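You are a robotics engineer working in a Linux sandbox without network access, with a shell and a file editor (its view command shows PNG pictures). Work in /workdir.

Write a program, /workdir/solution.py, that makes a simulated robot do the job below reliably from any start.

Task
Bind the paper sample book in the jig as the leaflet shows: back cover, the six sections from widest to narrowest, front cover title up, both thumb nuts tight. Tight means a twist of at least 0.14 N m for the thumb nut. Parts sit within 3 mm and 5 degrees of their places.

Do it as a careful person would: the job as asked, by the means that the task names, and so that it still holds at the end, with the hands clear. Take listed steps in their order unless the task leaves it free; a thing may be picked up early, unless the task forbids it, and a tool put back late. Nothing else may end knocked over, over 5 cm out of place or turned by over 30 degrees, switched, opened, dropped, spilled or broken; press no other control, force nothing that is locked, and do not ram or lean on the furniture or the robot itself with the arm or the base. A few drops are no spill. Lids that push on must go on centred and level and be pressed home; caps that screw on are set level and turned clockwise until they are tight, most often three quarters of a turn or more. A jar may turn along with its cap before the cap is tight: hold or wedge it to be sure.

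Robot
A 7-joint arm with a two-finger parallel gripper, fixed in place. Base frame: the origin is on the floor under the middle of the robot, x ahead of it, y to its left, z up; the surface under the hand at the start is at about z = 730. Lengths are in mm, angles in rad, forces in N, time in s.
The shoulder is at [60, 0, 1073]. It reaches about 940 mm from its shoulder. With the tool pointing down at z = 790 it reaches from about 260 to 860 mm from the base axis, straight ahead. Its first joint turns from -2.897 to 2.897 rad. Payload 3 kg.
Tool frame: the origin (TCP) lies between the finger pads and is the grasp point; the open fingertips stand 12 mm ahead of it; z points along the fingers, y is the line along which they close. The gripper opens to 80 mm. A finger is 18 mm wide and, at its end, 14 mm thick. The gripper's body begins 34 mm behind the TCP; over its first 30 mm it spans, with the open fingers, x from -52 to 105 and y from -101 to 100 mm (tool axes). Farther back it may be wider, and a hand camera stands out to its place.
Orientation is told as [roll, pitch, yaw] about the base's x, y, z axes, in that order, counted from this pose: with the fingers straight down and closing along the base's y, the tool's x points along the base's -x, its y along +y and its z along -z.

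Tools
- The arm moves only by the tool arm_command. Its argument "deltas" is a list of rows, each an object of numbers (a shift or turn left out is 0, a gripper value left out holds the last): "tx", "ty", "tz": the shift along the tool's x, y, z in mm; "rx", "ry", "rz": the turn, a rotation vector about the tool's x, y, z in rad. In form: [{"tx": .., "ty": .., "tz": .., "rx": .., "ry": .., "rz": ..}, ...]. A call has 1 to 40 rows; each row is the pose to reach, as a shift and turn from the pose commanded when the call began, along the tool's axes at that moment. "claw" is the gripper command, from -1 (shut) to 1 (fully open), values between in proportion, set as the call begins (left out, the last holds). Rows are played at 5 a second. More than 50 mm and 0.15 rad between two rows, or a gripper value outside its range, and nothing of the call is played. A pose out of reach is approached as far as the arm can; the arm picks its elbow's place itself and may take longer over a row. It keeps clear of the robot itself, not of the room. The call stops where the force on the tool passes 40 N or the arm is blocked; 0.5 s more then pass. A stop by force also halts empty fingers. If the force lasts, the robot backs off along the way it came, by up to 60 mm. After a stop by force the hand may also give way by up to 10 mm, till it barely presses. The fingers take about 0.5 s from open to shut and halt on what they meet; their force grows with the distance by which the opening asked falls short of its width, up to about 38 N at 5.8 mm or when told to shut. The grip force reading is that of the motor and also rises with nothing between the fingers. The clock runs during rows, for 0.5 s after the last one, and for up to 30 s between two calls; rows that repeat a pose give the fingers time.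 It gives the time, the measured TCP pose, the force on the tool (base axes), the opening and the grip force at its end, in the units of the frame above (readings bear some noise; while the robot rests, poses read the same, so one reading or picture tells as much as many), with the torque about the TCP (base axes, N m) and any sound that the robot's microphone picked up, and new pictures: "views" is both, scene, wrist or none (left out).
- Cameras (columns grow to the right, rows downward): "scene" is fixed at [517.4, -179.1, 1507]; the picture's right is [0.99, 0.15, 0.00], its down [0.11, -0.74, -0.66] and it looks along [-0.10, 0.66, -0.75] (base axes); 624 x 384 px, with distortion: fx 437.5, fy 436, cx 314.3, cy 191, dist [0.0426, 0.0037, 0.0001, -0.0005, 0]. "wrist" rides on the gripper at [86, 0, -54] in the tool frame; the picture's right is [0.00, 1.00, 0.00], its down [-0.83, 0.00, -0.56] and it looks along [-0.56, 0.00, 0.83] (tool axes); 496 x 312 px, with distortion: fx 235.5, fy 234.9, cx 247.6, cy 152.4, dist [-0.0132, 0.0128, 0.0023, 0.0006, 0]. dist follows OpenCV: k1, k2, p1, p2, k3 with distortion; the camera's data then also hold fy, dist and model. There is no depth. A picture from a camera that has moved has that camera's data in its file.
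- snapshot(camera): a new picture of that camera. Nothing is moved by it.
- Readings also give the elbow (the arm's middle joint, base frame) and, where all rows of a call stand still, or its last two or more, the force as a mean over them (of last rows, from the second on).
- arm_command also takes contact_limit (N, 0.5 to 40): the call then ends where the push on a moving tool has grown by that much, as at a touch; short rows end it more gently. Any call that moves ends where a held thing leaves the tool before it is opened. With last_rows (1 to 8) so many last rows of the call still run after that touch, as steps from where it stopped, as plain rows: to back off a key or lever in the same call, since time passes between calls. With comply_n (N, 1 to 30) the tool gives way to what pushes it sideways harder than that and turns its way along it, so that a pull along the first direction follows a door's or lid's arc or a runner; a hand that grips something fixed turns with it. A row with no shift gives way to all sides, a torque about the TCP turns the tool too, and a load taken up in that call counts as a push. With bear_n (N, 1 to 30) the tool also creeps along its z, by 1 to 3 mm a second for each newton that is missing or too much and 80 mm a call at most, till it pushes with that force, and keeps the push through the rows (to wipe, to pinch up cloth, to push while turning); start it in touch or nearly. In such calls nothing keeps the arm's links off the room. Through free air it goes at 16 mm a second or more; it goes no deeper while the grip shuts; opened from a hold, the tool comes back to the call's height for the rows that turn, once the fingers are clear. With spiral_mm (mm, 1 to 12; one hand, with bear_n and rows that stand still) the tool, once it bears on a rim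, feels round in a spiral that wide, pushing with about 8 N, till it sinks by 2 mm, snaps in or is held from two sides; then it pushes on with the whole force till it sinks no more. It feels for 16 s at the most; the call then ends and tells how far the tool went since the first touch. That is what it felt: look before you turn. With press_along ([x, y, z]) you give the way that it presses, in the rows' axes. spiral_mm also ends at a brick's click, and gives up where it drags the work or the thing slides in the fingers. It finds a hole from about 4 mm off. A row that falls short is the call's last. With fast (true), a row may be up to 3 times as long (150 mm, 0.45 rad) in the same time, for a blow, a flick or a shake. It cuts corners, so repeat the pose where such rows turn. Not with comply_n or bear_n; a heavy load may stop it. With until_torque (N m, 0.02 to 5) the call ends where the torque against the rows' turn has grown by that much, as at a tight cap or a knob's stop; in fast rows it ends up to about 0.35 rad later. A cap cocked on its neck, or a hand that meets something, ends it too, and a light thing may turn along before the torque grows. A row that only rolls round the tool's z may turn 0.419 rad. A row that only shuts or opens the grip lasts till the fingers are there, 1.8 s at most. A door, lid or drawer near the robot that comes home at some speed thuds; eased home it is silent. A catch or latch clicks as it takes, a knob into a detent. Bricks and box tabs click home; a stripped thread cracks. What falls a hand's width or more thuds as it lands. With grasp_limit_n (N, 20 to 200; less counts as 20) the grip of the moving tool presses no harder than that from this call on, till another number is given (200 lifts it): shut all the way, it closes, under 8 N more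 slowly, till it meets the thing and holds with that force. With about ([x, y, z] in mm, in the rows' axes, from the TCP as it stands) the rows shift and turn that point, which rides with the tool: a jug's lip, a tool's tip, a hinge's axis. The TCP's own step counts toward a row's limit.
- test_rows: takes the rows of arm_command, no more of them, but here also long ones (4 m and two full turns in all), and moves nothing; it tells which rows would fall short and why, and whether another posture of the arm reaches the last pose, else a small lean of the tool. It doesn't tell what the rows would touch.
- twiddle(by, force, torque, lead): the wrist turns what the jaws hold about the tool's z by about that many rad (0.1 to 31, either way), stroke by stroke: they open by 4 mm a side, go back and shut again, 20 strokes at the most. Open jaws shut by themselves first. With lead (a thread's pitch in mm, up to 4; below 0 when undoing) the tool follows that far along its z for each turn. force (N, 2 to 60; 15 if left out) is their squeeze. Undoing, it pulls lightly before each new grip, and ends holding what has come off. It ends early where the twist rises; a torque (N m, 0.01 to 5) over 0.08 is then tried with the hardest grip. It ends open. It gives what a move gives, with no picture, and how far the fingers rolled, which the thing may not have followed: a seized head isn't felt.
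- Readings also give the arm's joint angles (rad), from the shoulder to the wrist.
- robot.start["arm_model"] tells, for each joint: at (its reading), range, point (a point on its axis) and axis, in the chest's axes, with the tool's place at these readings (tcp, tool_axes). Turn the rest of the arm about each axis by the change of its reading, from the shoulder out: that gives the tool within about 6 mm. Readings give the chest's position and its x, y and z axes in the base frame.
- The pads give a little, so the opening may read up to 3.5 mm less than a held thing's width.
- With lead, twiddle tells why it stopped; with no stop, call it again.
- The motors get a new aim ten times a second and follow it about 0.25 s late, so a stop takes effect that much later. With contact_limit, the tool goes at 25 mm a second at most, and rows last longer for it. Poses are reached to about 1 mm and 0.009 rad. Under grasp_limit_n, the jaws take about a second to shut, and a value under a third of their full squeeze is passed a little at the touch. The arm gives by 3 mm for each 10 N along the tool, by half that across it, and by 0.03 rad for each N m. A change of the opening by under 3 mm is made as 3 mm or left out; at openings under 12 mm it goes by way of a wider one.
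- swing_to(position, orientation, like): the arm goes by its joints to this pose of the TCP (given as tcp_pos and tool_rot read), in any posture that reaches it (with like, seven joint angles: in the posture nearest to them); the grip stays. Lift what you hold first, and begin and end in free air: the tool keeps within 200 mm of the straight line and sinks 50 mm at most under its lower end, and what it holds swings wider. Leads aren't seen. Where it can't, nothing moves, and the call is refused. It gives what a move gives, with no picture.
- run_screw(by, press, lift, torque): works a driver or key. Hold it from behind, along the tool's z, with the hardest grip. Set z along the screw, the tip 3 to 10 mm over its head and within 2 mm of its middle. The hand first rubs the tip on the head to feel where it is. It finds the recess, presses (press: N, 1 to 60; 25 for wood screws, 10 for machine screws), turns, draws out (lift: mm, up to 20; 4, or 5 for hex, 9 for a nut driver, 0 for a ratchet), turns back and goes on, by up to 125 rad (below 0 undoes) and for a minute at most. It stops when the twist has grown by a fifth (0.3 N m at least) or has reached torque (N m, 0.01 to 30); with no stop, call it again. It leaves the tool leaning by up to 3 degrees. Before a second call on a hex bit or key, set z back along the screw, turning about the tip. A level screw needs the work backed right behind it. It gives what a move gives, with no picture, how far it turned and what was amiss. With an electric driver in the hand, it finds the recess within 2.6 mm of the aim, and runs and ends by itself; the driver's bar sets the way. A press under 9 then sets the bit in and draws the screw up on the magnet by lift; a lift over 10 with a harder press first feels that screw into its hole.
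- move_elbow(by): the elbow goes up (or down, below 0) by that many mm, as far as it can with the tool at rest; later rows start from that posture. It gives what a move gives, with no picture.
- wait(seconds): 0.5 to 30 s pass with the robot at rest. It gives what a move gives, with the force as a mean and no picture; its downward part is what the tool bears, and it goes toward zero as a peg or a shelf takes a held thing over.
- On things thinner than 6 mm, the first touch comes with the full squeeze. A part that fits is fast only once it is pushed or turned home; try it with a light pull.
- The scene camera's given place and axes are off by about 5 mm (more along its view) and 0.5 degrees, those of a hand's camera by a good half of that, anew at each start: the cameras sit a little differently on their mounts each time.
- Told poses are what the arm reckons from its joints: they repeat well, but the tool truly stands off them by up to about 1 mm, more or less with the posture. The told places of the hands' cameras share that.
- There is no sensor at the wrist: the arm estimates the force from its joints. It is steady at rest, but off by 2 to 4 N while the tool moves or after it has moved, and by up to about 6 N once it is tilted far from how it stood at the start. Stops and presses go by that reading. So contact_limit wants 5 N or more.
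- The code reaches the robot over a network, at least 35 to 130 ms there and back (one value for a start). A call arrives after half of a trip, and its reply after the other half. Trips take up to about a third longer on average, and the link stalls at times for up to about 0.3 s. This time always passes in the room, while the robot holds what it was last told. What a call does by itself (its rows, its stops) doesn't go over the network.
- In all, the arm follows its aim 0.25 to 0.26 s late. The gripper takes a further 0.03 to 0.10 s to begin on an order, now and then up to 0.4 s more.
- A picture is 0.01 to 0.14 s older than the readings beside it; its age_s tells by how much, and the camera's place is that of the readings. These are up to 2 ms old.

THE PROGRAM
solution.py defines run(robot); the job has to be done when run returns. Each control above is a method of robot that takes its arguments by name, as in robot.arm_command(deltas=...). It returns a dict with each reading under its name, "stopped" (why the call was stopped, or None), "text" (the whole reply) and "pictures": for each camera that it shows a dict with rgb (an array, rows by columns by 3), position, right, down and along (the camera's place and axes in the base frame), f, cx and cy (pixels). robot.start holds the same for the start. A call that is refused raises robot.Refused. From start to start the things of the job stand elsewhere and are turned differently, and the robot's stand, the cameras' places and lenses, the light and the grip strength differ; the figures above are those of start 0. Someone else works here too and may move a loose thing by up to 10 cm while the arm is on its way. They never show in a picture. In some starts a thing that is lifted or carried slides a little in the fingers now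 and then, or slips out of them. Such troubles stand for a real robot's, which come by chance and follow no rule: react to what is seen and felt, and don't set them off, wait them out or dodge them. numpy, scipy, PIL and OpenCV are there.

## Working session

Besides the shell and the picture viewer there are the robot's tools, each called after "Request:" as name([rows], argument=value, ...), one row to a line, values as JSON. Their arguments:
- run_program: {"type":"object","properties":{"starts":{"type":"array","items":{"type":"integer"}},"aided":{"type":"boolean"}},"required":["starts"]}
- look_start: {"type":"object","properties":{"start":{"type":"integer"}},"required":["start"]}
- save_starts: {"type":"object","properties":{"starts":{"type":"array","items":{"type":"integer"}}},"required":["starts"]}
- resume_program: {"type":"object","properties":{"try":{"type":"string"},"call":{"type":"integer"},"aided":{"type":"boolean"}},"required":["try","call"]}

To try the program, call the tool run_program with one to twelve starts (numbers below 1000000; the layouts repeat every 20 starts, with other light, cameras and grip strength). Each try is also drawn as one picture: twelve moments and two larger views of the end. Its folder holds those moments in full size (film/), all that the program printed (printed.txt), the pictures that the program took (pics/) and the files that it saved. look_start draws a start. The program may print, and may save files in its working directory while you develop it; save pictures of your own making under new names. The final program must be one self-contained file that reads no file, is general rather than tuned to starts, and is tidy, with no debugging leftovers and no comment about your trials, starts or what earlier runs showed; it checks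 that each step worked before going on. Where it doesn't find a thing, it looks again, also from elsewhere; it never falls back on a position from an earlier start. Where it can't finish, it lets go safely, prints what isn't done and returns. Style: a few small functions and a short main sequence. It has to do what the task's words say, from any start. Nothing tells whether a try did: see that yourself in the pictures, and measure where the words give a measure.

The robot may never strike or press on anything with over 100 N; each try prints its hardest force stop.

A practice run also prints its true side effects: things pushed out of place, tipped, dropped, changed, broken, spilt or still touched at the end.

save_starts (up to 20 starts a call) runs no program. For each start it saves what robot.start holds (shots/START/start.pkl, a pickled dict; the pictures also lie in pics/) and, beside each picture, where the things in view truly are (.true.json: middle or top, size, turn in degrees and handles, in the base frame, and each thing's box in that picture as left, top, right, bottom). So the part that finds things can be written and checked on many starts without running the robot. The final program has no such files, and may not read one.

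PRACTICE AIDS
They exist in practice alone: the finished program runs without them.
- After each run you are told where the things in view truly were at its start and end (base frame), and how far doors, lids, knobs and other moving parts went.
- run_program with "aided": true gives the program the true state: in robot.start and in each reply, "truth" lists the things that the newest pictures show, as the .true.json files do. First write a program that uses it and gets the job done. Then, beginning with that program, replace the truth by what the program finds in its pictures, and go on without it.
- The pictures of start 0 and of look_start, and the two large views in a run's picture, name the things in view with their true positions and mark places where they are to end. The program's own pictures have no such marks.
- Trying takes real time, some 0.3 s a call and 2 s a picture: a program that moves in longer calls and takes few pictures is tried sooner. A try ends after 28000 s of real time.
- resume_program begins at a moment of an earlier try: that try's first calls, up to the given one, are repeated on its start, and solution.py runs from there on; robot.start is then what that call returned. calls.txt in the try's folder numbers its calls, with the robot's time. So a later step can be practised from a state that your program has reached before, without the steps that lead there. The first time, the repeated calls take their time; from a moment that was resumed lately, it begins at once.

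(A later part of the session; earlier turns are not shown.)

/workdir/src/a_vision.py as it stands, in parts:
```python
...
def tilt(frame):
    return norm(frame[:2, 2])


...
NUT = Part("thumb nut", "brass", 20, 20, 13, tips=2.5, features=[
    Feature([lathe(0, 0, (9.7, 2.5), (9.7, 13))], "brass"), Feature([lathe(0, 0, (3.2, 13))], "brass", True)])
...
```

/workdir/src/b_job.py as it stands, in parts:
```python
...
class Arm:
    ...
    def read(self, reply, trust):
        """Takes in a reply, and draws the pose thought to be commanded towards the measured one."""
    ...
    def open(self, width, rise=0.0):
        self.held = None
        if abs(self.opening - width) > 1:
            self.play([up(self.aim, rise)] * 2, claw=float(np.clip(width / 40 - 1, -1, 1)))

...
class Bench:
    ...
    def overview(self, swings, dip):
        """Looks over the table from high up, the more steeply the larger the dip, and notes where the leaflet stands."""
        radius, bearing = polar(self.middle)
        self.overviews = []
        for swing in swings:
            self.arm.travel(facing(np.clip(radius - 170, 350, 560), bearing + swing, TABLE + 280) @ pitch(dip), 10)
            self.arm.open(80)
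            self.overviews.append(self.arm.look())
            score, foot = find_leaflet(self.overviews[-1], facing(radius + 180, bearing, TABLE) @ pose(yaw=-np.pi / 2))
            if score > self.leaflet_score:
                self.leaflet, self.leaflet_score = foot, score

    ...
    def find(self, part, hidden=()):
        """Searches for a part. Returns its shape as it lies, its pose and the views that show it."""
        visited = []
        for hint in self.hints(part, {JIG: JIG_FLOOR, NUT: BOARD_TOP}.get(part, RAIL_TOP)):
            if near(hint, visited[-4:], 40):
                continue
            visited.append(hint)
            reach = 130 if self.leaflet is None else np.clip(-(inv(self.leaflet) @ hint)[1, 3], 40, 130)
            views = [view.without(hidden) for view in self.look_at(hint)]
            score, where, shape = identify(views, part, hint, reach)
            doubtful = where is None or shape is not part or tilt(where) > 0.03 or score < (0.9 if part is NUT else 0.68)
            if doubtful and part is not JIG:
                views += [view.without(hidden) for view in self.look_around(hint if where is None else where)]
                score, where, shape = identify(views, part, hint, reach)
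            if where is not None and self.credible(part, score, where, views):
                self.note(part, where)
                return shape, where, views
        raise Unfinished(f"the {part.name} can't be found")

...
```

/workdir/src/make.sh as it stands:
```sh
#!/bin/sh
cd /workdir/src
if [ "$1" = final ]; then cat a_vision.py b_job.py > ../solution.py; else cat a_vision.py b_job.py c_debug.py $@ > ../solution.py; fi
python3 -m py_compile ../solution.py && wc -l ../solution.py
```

```bash
cd /workdir/src; sed -n 380,720p b_job.py; awk 'length>120{print FILENAME": "FNR": "length}' a_vision.py b_job.py
```

```text
        hand, turn = next((way for way in ways if self.fits(way[0], 40, part)), (None, None))
        if hand is None:
            raise Setback(f"there is no room to reach the {part.name}")
        arm.travel(up(hand, 55))
        arm.open(40)
        arm.settle(hand @ pose(z=22), 1.5, 20)
        arm.lower(22, 2, hand[:3, 2])
        arm.shut(25)
        arm.move(up(arm.aim, 75), 15)
        aslant = pose(y=-part.width / 2) @ roll(-0.35) @ pose(z=part.width, yaw=turn)
        hand = self.handiest([self.rest @ pose(yaw=yaw) @ aslant for yaw in (0, np.pi)])
        arm.travel(up(hand, 75))
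        arm.settle(up(hand, 15))
        arm.lower(30, 2)
        arm.open(20)
        arm.move(arm.aim @ pose(z=30), 10)
        self.last_seen[part.name] = self.rest

    def handiest(self, hands):
        return min(hands, key=lambda hand: abs(twist(hand)) + 9 * (not self.allows(hand)))

    def grasps(self, part, where, target):
        """Ways to hold a part, as arguments of grasp_pose, the best first."""
        turns = ways_round({NUT: 8, NUT_OVER: 8, NUT_ON_SIDE: 4}.get(part, 2))
        turns = sorted(turns, key=lambda turn: max(abs(twist(grasp_pose(part, f, 0, turn))) for f in (where, target)))
        alongs = (0, 25, -25, 50, -50) if part in LAYERS else (0, 5, -5)
        ways = [(along, turn, lean) for along in alongs for lean in (0, 0.15, -0.15, 0.3, -0.3, 0.55) for turn in turns]
        if part in (NUT_TILTED, NUT_ON_SIDE):
            ways.sort(key=lambda way: -min(righting(part, inv(grasp_pose(part, pose(), *way)))[0], 0.83))
        if part is NUT_OVER and near(where, [self.rest], 40):
            ways = [(0, heading(self.rest) - heading(where) + yaw, LEANS[0]) for yaw in (np.pi / 2, -np.pi / 2)] + ways
        return ways

    def choose_grasp(self, part, where, target):
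        """The best way to hold a part for which there is room, or None."""
        for grasp in self.grasps(part, where, target):
            hand = grasp_pose(part, where, *grasp)
            fresh = all(abs(hand[:3, 1] @ other[:3, 1]) < 0.9 or norm(hand[:3, 3] - other[:3, 3]) > part.length / 5
                        for other in self.blocked)
            if fresh and self.fits(hand, part.width + 12, part):
                return grasp
        return None

    def pick(self, part, where, grasp):
        arm = self.arm
        arm.travel(up(grasp_pose(part, where, *grasp), 60))
        arm.open(part.width + 12)
        where = confirm(part, where, [arm.look()], LYING if part in LAYERS else [2.5, 2.5, 0.2, 0.001, 0.001, 0.001])
        hand = grasp_pose(part, where, *grasp)
        self.blocked.append(hand)
        arm.settle(hand @ pose(z=16), 0.8, 20)
        if arm.lower(16, 2, hand[:3, 2]) > (1.2 + 0.6 * part.height if part in LAYERS else 2.5):
            raise Setback(f"the fingers can't get down beside the {part.name}")
        arm.close_on(part, where)
        self.blocked.clear()

    def set_down(self):
        """Sets the held part down at the rest; a nut that has fallen over is turned towards upright."""
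        arm = self.arm
        hands = [self.rest @ pose(yaw=yaw) @ inv(arm.grip) for yaw in (0, np.pi)]
        if arm.held in NUTS[1:]:
            lean = pitch(righting(arm.held, arm.grip)[1])
            hands = [self.rest @ pose(z=7, yaw=yaw) @ lean @ pose(z=9) for yaw in (np.pi / 2, -np.pi / 2)]
        arm.travel(up(self.handiest(hands), 20))
        arm.lower(34, 2)
        arm.open(arm.opening + 10, 1.5)

    def take(self, part, target, hidden=()):
        """Picks a part up so that the hand can set it on the target. One that lies awkwardly is first laid better."""
        for _ in range(TRIES):
            shape, where, views = self.find(part, hidden)
            if shape in (NUT, NUT_OVER):
                where = where @ pose(yaw=polar(where)[1] - np.pi / 2 - heading(where))
            if part in LAYERS:
                self.note_neighbours(part, where, views)
            grasp = self.choose_grasp(shape, where, target)
            plain = grasp is not None and shape is part and grasp[0] == grasp[2] == 0
            if part in LAYERS and on_rails(where) and not plain and self.make_room(part, where):
                continue
            if part in LAYERS and abs(where[2, 1]) > (0.62 if grasp else 0.4) and self.rest is not None:
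                self.lay_flat(part, where)
                continue
            if grasp is None or not plain and self.rest is None:
                self.draw(shape, where, self.way_out(shape, where, target))
                continue
            if self.rest is None or plain and part in LAYERS and on_rails(where):
                self.rest = levelled(where, where[2, 3])
            self.pick(shape, where, grasp)
            if plain and (part is NUT or abs(twist(target @ inv(self.arm.grip))) < 2.6):
                return
            self.set_down()
        raise Setback(f"the {part.name} can't be taken")


class Book:
    """The jig and what has been put into it."""

    def __init__(self, arm, bench):
        self.arm, self.bench = arm, bench
        self.jig = None
        self.seat = pose()  # the back cover's play in the jig
        self.layers, self.nuts = [], []

    def calibrate(self):
        """Finds the jig, and the wrist camera's true seat from views of it all round."""
        self.bench.overview([0], -0.25)
        _, jig, views = self.bench.find(JIG)
        views += self.bench.look_around(jig, (TRAVEL_Z, JIG_FLOOR + 40))
        for _ in range(2):
            jig, support = fit(JIG, levelled(jig, JIG_FLOOR), views, [3, 3, 0.2, 0.002, 0.002, 0.03], CAMERA_SEAT)
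        if support[0] < 0.75:
            raise Setback("the views of the jig don't agree")
        view = views[0]
        self.arm.mount = inv(view.told) @ view.frame
        grey = np.median(sample(view.rgb, view.project(carry(jig, patch(30, 25)))), (0, 1))
        self.arm.tint *= grey / grey.mean()
        self.bench.middle = levelled(jig, TABLE)
        self.bench.overview([0], -0.25)
        self.bench.overview([0.3, -0.3], 0.1)
        self.jig = min((levelled(jig, JIG_FLOOR) @ pose(yaw=yaw) for yaw in (0, np.pi)),
                       key=lambda jig: abs(wrap(twist(grasp_pose(BACK, jig)) - 0.4)))

    def prepare(self):
        for _ in range(3):
            self.attempt(self.calibrate)
            if self.jig is not None:
                return
        raise Unfinished("the jig can't be measured")

    def stack(self, layers):
        return [carry(self.jig @ place_of(layer) @ np.diag([1.02, 1.04, 1, 1]), layer.body) for layer in layers]

    def fetch(self, part, target, hidden=()):
        """Has the bench take a part, keeping clear of the jig and the book."""
        points = [JIG.top, *JIG.features[0].solids] + [carry(place_of(layer), layer.top) for layer in self.layers]
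        points += BACK.features[1].solids if self.layers else []
        self.bench.standing[JIG] = carry(self.jig, np.vstack(points))
        self.bench.take(part, target, hidden)

    def search(self, layers):
        """The pose of a jig that has been moved. Once it holds layers, the top one shows that best."""
        views = self.bench.look_at(self.jig)
        for layer in layers[::-1][:2]:
            _, where = recognise(views, layer, self.jig, 130, [JIG_FLOOR + place_of(layer)[2, 3]])
            if where is not None:
                return where @ inv(place_of(layer))
        self.bench.last_seen[JIG.name] = self.jig
        return self.bench.find(JIG)[1]

    def look(self, layers):
        """Measures the jig from above, following it if it has been moved. Returns the views."""
        for _ in range(4):
            try:
                views = self.arm.look_twice(self.jig @ pose(-10, 5, 105, np.pi), 70)
                around = [view.without(self.stack(layers)) for view in views]
                self.jig = levelled(confirm(JIG, self.jig, around, STANDING), JIG_FLOOR)
                return views
            except Setback:
                found = levelled(self.search(layers), JIG_FLOOR)
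                self.jig = found @ pose(yaw=np.pi * np.round(wrap(heading(self.jig) - heading(found)) / np.pi))
        raise Unfinished("the jig can't be measured")

    def holds(self, part):
        """Whether the layer lies in its place."""
        views = self.look(self.layers + [part])
        place = self.jig @ place_of(part)
        where, support = fit(part, place, views, SEATED)
        error = step_to(place, where)
        raised = abs(carry(nudge(error), part.body) - part.body)[:, 2].max()
        doubtful = support[0] < 0.55 or support.mean() < 0.56 or support.min() < 0.35
        if doubtful or norm(error[:2]) > 3 or raised > 2.4 or not has_colours(views[0], part, where):
            return False
        if part is BACK:
            self.seat = inv(self.jig) @ levelled(fit(part, place, views, STANDING)[0], JIG_FLOOR)
        return True

    def align(self, landmark, where, offset):
        """Brings the held part to an offset from a landmark, measuring both in the same pictures."""
        arm, part = self.arm, self.arm.held
        for _ in range(5):
            view = arm.look()
            held = confirm(part, arm.load, [view], NUT_IN_HAND if part is NUT else IN_HAND)
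            arm.grip = inv(arm.hand) @ held
            blocked = self.stack(self.layers if landmark is JIG else [])
            blocked += [carry(held, solid) for feature in part.features for solid in feature.solids]
            where = levelled(confirm(landmark, where, [view.without(blocked)], STANDING), where[2, 3])
            if misfit(held, where @ offset) < 0.55 and abs(step_to(held, where @ offset)[2]) < 1.8:
                break
            arm.settle(where @ offset @ inv(arm.grip), 0.45, 10)
        return where

    def lay(self, part):
        """Threads a layer on the posts, or sets the back cover between the stops."""
        arm = self.arm
        place = self.seat @ place_of(part)
        self.fetch(part, self.jig @ place)
        entry = levelled(place, JIG.height if part is BACK else POST_TIP)
        arm.travel(self.jig @ up(entry, 15) @ inv(arm.grip))
        for _ in range(3):
            self.jig = self.align(JIG, self.jig, up(entry, 3))
            if self.sink(JIG_FLOOR + max(place[2, 3], 1.0)):  # the fingertips stay off the bare jig
                arm.open(part.width + 8, 1.5)
                return
            arm.move(up(arm.aim, JIG_FLOOR + entry[2, 3] + 8 - arm.load[2, 3]), 5)
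        raise Setback(f"the {part.name} won't go in")

    def sink(self, level):
        """Lowers the held layer until it, or a fingertip, is just over the level. Returns whether it got there."""
        arm = self.arm

        def gap():
            return min(arm.hand[2, 3] - FINGERTIP, arm.load[2, 3]) - level

        caught = arm.lower(min(16, gap() + 0.6)) > 1.8  # past the posts' tips and the shoulders under their threads
        for feel in (True, True, False):
            if not self.kept_grip():
                return False
            if not (feel and caught and gap() > 1.2):
                break
            arm.feel_in()
        if gap() > 5:
            arm.lower(gap() - 3, 3)
        if 1.2 < gap() < 6:
            arm.lower(gap() + 0.6, 0.6)
        return gap() < 1.3

    def kept_grip(self):
        """Whether the held part is still where it was in the fingers, not pushed up or tipped by a post."""
        arm = self.arm
        change = step_to(arm.load, fit(arm.held, arm.load, [arm.look()], IN_HAND)[0])
        arm.grip = arm.grip @ nudge(change)
        return change[2] + POST_X * abs(change[4]) < 3

    def add(self, part):
        for _ in range(TRIES):
            self.attempt(self.lay, part)
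            if self.holds(part):
                self.layers.append(part)
                self.bench.loose.remove(part)
                return
        raise Unfinished(f"the {part.name} isn't in its place")

    def post(self, x):
        return self.jig @ self.seat @ pose(x, POST_Y)

    def start_nut(self, x):
        """Sets a nut over the tip of a post and screws it down. Returns whether it came tight."""
        arm, post = self.arm, self.post(x)
        self.bench.fastened = [up(self.post(other), BOOK_HEIGHT) for other in self.nuts]
        hidden = [carry(nut, lathe(0, 0, (12, 0), (12, 19))) for nut in self.bench.fastened]
        self.fetch(NUT, post, hidden + self.stack(self.layers))
        post = min((post @ pose(yaw=yaw) for yaw in np.arange(4) * np.pi / 2),
                   key=lambda post: abs(twist(post @ inv(arm.grip)) - 0.4))
        arm.travel(up(post, POST_TIP + 15) @ inv(arm.grip))
        for _ in range(3):
            post = self.align(posts(BOOK_HEIGHT, [(0, 0)]), post, pose(z=POST_TIP + 3))
            arm.lower(9.5, 0.5)
            sunk = JIG_FLOOR + POST_TIP - arm.load[2, 3]
            if 2 < sunk < 5.2:
                return self.tighten(post, POST_TIP - sunk - BOOK_HEIGHT + 1)
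            if sunk <= 2:  # it stands on the tip, which tells how it sits in the fingers
                arm.grip = up(arm.grip, sunk - 0.4)
            arm.move(up(arm.aim, JIG_FLOOR + POST_TIP + 10 - arm.load[2, 3]), 5)
        raise Setback("the nut won't go on its post")

    def tighten(self, post, height):
        """Screws a nut down from a height over the book. Returns whether the torque was reached."""
        arm = self.arm
        arm.held = None
        seated = grasp_pose(NUT, up(post, BOOK_HEIGHT + 0.5))
        for _ in range(int(height / 2) + 2):
            stopped = arm.read(arm.robot.twiddle(by=12, force=30, torque=TORQUE, lead=1), 1)
            arm.settle(pose(*post[:2, 3], max(arm.hand[2, 3], seated[2, 3]), heading(arm.hand)), 0.7)
            if stopped:
                break
        arm.nip_up(seated)
        return "rose to the torque" in (stopped or "")

    def retighten(self, nut):
        """Goes on with a nut that is on its post."""
        arm = self.arm
        arm.travel(up(grasp_pose(NUT, nut), 14), 1)
        arm.open(NUT.width + 10)
        if arm.lower(14, 2) > 3:
            raise Setback("the fingers can't get down beside the nut")
        return self.tighten(levelled(nut, JIG_FLOOR), max(0, nut[2, 3] - JIG_FLOOR - BOOK_HEIGHT))

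    def nut_on(self, x):
        """The pose of the nut on a post, or None."""
        views = self.look(self.layers)
        nut, support = fit(NUT, up(self.post(x), BOOK_HEIGHT + 2), views, [0.8, 0.8, 3, 0.001, 0.001, 0.001])
        return nut if support.min() > 0.5 else None

    def fasten(self, x):
        nut = None
        for _ in range(TRIES):
            tight = self.attempt(self.start_nut, x) if nut is None else self.attempt(self.retighten, nut)
            nut = self.nut_on(x)
            if tight and nut is not None and nut[2, 3] < JIG_FLOOR + BOOK_HEIGHT + 2:
                self.nuts.append(x)
                self.bench.last_seen.pop(NUT.name)
                return
        raise Unfinished("a thumb nut isn't tight")

    def attempt(self, step, *arguments):
        """Runs a step. After a setback, the hand puts back what it holds and lets go."""
        try:
            return step(*arguments)
        except Setback as setback:
            print(f"Setback: {setback}")
            self.let_go()
            return None

    def let_go(self):
        arm = self.arm
        with suppress(Setback):
            if arm.held:
                return self.bench.set_down()
        with suppress(Setback):
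            arm.open(min(80, max(arm.opening + 8, 20)))

    def left_to_do(self):
        return [part.name for part in LAYERS[len(self.layers):]] + ["thumb nut"] * (2 - len(self.nuts))


def run(robot):
    arm = Arm(robot)
    book = Book(arm, Bench(arm))
    try:
        book.prepare()
        for part in LAYERS:
            book.add(part)
        for x in (-POST_X, POST_X):
            book.fasten(x)
        print("The book is bound.")
    except (Unfinished, Setback, robot.Refused) as reason:
        print(f"Stopped: {reason}. Not done: {', '.join(book.left_to_do())}.")
        book.let_go()
    with suppress(Setback):
        arm.move(up(arm.aim, max(0, TABLE + 200 - arm.aim[2, 3])))
b_job.py: 218: 121
b_job.py: 285: 121
```

```bash
cd /workdir/src; cp a_vision.py old/a_022.py; cp b_job.py old/b_022.py
python3 - <<'E'
s=open('b_job.py').read()
s=s.replace('"""Looks over the table from high up, the more steeply the larger the dip, and notes where the leaflet stands."""','"""Looks over the table from high up, more steeply with a larger dip, and notes where the leaflet stands."""')
s=s.replace('''            doubtful = where is None or shape is not part or tilt(where) > 0.03 or score < (0.9 if part is NUT else 0.68)
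''','''            enough = 0.9 if part is NUT else 0.68
            doubtful = where is None or shape is not part or tilt(where) > 0.03 or score < enough
''')
open('b_job.py','w').write(s)
E
awk 'length>120{print FILENAME": "FNR": "length}' a_vision.py b_job.py; ./make.sh final; python3 -m pyflakes ../solution.py 2>&1 | head; grep -n "open(" ../solution.py | grep -v "arm.open\|self.open\|def open"
```

```text
1266 ../solution.py
python3.13: No module named pyflakes
```

Request:
run_program(starts=[300,305,311,316])

```text
start 300: the program ran to its end; ended at 970 s after 496 calls; force stops 0; side effects: none; picture: runs/023_start300/film.png
truly, at the start (base frame, mm): binding jig middle [402.0, 504.0, 739.0], turned 128.0 degrees; back cover middle [134.0, 593.0, 775.0], turned -45.0 degrees; blue paper section middle [597.0, 322.0, 752.0], turned -39.0 degrees; green paper section middle [300.0, 759.0, 752.0], turned -45.0 degrees; yellow paper section middle [194.0, 653.0, 752.0], turned -45.0 degrees; orange paper section middle [505.0, 209.0, 752.0], turned -39.0 degrees; pink paper section middle [648.0, 384.0, 752.0], turned -39.0 degrees; red paper section middle [246.0, 706.0, 752.0], turned -45.0 degrees; front cover middle [549.0, 263.0, 751.0], turned -39.0 degrees; thumb nut middle [269.0, 593.0, 745.0], turned -45.0 degrees; thumb nut middle [489.0, 341.0, 745.0], turned -39.0 degrees; left paper board middle [230.0, 661.0, 739.0], turned -45.0 degrees; right paper board middle [560.0, 309.0, 739.0], turned -39.0 degrees; sample book leaflet middle [532.0, 739.0, 863.0], turned -47.0 degrees
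truly, at the end (base frame, mm): binding jig middle [402.0, 504.0, 739.0], turned 128.0 degrees; back cover middle [402.0, 504.0, 770.0], turned -52.0 degrees; blue paper section middle [403.0, 505.0, 751.0], turned -52.0 degrees; green paper section middle [404.0, 506.0, 757.0], turned -53.0 degrees; yellow paper section middle [406.0, 507.0, 763.0], turned -52.0 degrees; orange paper section middle [408.0, 509.0, 769.0], turned -52.0 degrees; pink paper section middle [409.0, 510.0, 775.0], turned -53.0 degrees; red paper section middle [410.0, 511.0, 781.0], turned -53.0 degrees; front cover middle [412.0, 512.0, 786.0], turned -52.0 degrees; thumb nut middle [443.0, 485.0, 794.0], turned -112.0 degrees; thumb nut middle [394.0, 548.0, 794.0], turned -72.0 degrees; left paper board middle [230.0, 661.0, 739.0], turned -45.0 degrees; sample book leaflet middle [532.0, 739.0, 863.0], turned -47.0 degrees; right paper board middle [560.0, 309.0, 739.0], turned -39.0 degrees
The book is bound.

start 305: the program ran to its end; ended at 971 s after 508 calls; force stops 0; side effects: none; picture: runs/023_start305/film.png
truly, at the start (base frame, mm): binding jig middle [391.0, 528.0, 739.0], turned -32.0 degrees; back cover middle [131.0, 600.0, 775.0], turned -45.0 degrees; blue paper section middle [579.0, 335.0, 752.0], turned -38.0 degrees; green paper section middle [296.0, 767.0, 752.0], turned -45.0 degrees; yellow paper section middle [191.0, 661.0, 752.0], turned -45.0 degrees; orange paper section middle [489.0, 220.0, 752.0], turned -38.0 degrees; pink paper section middle [628.0, 398.0, 752.0], turned -38.0 degrees; red paper section middle [243.0, 713.0, 752.0], turned -45.0 degrees; front cover middle [532.0, 275.0, 751.0], turned -38.0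 degrees; thumb nut middle [266.0, 601.0, 745.0], turned -45.0 degrees; thumb nut middle [470.0, 352.0, 745.0], turned -38.0 degrees; right paper board middle [542.0, 321.0, 739.0], turned -38.0 degrees
truly, at the end (base frame, mm): binding jig middle [391.0, 528.0, 739.0], turned -32.0 degrees; back cover middle [392.0, 528.0, 770.0], turned -32.0 degrees; blue paper section middle [392.0, 529.0, 751.0], turned -32.0 degrees; green paper section middle [393.0, 531.0, 757.0], turned -32.0 degrees; yellow paper section middle [394.0, 532.0, 763.0], turned -32.0 degrees; orange paper section middle [395.0, 534.0, 769.0], turned -32.0 degrees; pink paper section middle [396.0, 536.0, 775.0], turned -33.0 degrees; red paper section middle [397.0, 537.0, 781.0], turned -33.0 degrees; front cover middle [398.0, 539.0, 786.0], turned -33.0 degrees; thumb nut middle [436.0, 524.0, 794.0], turned -73.0 degrees; thumb nut middle [368.0, 566.0, 794.0], turned -34.0 degrees; left paper board middle [227.0, 668.0, 739.0], turned -45.0 degrees; sample book leaflet middle [590.0, 703.0, 863.0], turned -45.0 degrees; right paper board middle [542.0, 321.0, 739.0], turned -38.0 degrees
The book is bound.

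start 311: the program ran to its end; ended at 1029 s after 526 calls; force stops 0; side effects: none; picture: runs/023_start311/film.png
truly, at the start (base frame, mm): binding jig middle [389.0, 573.0, 739.0], turned -45.0 degrees; back cover middle [123.0, 660.0, 775.0], turned -36.0 degrees; blue paper section middle [615.0, 380.0, 752.0], turned -54.0 degrees; green paper section middle [261.0, 850.0, 752.0], turned -36.0 degrees; yellow paper section middle [173.0, 729.0, 752.0], turned -36.0 degrees; orange paper section middle [498.0, 294.0, 752.0], turned -54.0 degrees; pink paper section middle [680.0, 428.0, 752.0], turned -54.0 degrees; red paper section middle [217.0, 788.0, 752.0], turned -36.0 degrees; front cover middle [554.0, 335.0, 751.0], turned -54.0 degrees; thumb nut middle [257.0, 681.0, 745.0], turned -36.0 degrees; thumb nut middle [515.0, 426.0, 745.0], turned -54.0 degrees
truly, at the end (base frame, mm): binding jig middle [389.0, 573.0, 739.0], turned -45.0 degrees; back cover middle [389.0, 572.0, 770.0], turned -45.0 degrees; blue paper section middle [389.0, 573.0, 751.0], turned -46.0 degrees; green paper section middle [390.0, 574.0, 757.0], turned -45.0 degrees; yellow paper section middle [393.0, 575.0, 763.0], turned -45.0 degrees; orange paper section middle [394.0, 577.0, 769.0], turned -46.0 degrees; pink paper section middle [395.0, 579.0, 775.0], turned -45.0 degrees; red paper section middle [396.0, 580.0, 781.0], turned -45.0 degrees; front cover middle [398.0, 582.0, 786.0], turned -45.0 degrees; thumb nut middle [431.0, 558.0, 794.0], turned -90.0 degrees; thumb nut middle [375.0, 615.0, 794.0], turned -76.0 degrees; left paper board middle [208.0, 742.0, 739.0], turned -36.0 degrees; sample book leaflet middle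 [595.0, 768.0, 863.0], turned -44.0 degrees; right paper board middle [576.0, 376.0, 739.0], turned -54.0 degrees
The book is bound.

start 316: the program ran to its end; ended at 968 s after 527 calls; force stops 0; side effects: none; picture: runs/023_start316/film.png
truly, at the start (base frame, mm): binding jig middle [396.0, 554.0, 739.0], turned -110.0 degrees; back cover middle [157.0, 640.0, 775.0], turned -42.0 degrees; blue paper section middle [637.0, 359.0, 752.0], turned -59.0 degrees; green paper section middle [315.0, 814.0, 752.0], turned -42.0 degrees; yellow paper section middle [214.0, 703.0, 752.0], turned -42.0 degrees; orange paper section middle [511.0, 284.0, 752.0], turned -59.0 degrees; pink paper section middle [705.0, 400.0, 752.0], turned -59.0 degrees; red paper section middle [264.0, 758.0, 752.0], turned -42.0 degrees; front cover middle [571.0, 320.0, 751.0], turned -59.0 degrees; thumb nut middle [293.0, 647.0, 745.0], turned -42.0 degrees; thumb nut middle [541.0, 414.0, 745.0], turned -59.0 degrees
truly, at the end (base frame, mm): binding jig middle [396.0, 554.0, 739.0], turned -110.0 degrees; back cover middle [396.0, 554.0, 770.0], turned -111.0 degrees; blue paper section middle [397.0, 554.0, 751.0], turned -111.0 degrees; green paper section middle [398.0, 554.0, 757.0], turned -111.0 degrees; yellow paper section middle [400.0, 553.0, 763.0], turned -111.0 degrees; orange paper section middle [402.0, 552.0, 769.0], turned -111.0 degrees; pink paper section middle [404.0, 551.0, 775.0], turned -111.0 degrees; red paper section middle [406.0, 551.0, 781.0], turned -111.0 degrees; front cover middle [407.0, 550.0, 786.0], turned -111.0 degrees; thumb nut middle [400.0, 510.0, 794.0], turned -79.0 degrees; thumb nut middle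 [429.0, 584.0, 794.0], turned -52.0 degrees; left paper board middle [250.0, 713.0, 739.0], turned -42.0 degrees; sample book leaflet middle [626.0, 739.0, 863.0], turned -45.0 degrees; right paper board middle [597.0, 359.0, 739.0], turned -59.0 degrees
The book is bound.
```

View /workdir/runs/023_start300/film.png

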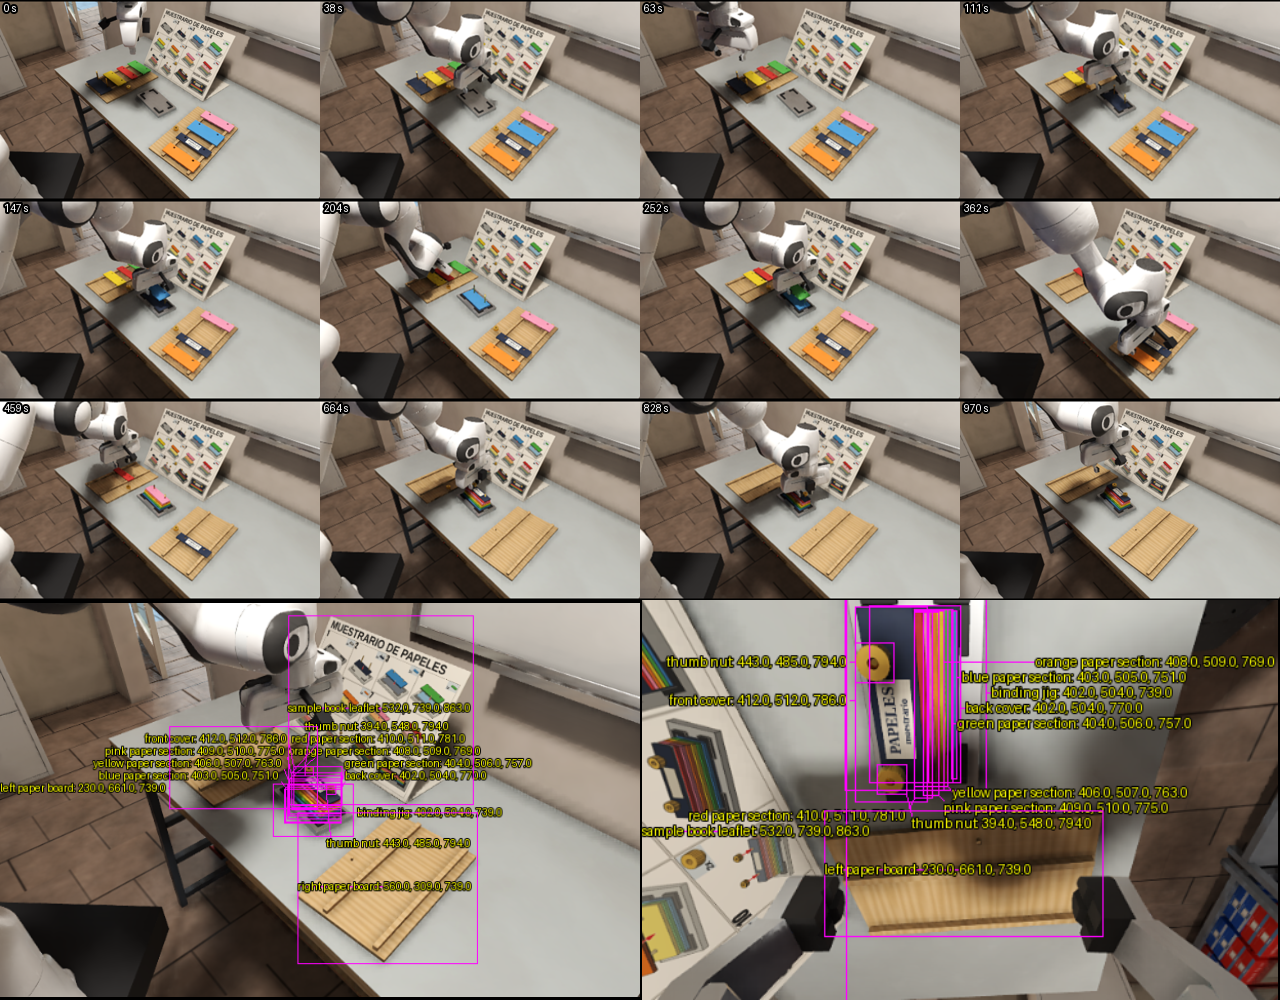

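```bash
cp /workdir/solution.py /workdir/src/old/final_023.py; ls /workdir/runs/023_start300 /workdir/runs/023_start300/film; tail -5 /workdir/runs/023_start300/calls.txt
```

```text
/workdir/runs/023_start300:
calls.txt
film
film.png
pics
printed.txt
solution.py

/workdir/runs/023_start300/film:
00_0s.png
01_38s.png
02_63s.png
03_111s.png
04_147s.png
05_204s.png
06_252s.png
07_362s.png
08_459s.png
09_664s.png
10_828s.png
11_970s.png
492 966.1 s snapshot
493 967.3 s arm_command
494 968.4 s wait
495 968.5 s snapshot
496 970.0 s arm_command
```

```bash
cd /workdir; ls runs/023_start300/pics | head -30; ls v | grep -i leaf
```

```text
000_scene.json
000_scene.png
000_wrist.json
000_wrist.png
003_wrist.json
003_wrist.png
007_wrist.json
007_wrist.png
010_wrist.json
010_wrist.png
014_wrist.json
014_wrist.png
018_wrist.json
018_wrist.png
023_wrist.json
023_wrist.png
028_wrist.json
028_wrist.png
033_wrist.json
033_wrist.png
037_wrist.json
037_wrist.png
042_wrist.json
042_wrist.png
048_wrist.json
048_wrist.png
055_wrist.json
055_wrist.png
059_wrist.json
059_wrist.png
```

```bash
cd /workdir; python3 - <<'E'
from PIL import Image
import glob
fs=[f'runs/023_start300/pics/{n}_wrist.png' for n in ('003','007','014','023')]
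ims=[Image.open(f).resize((744,468),Image.LANCZOS) for f in fs]
o=Image.new('RGB',(1488,936))
for i,im in enumerate(ims): o.paste(im,((i%2)*744,(i//2)*468))
o.save('v/jigcheck.png')
E
```

```text
(no output)
```

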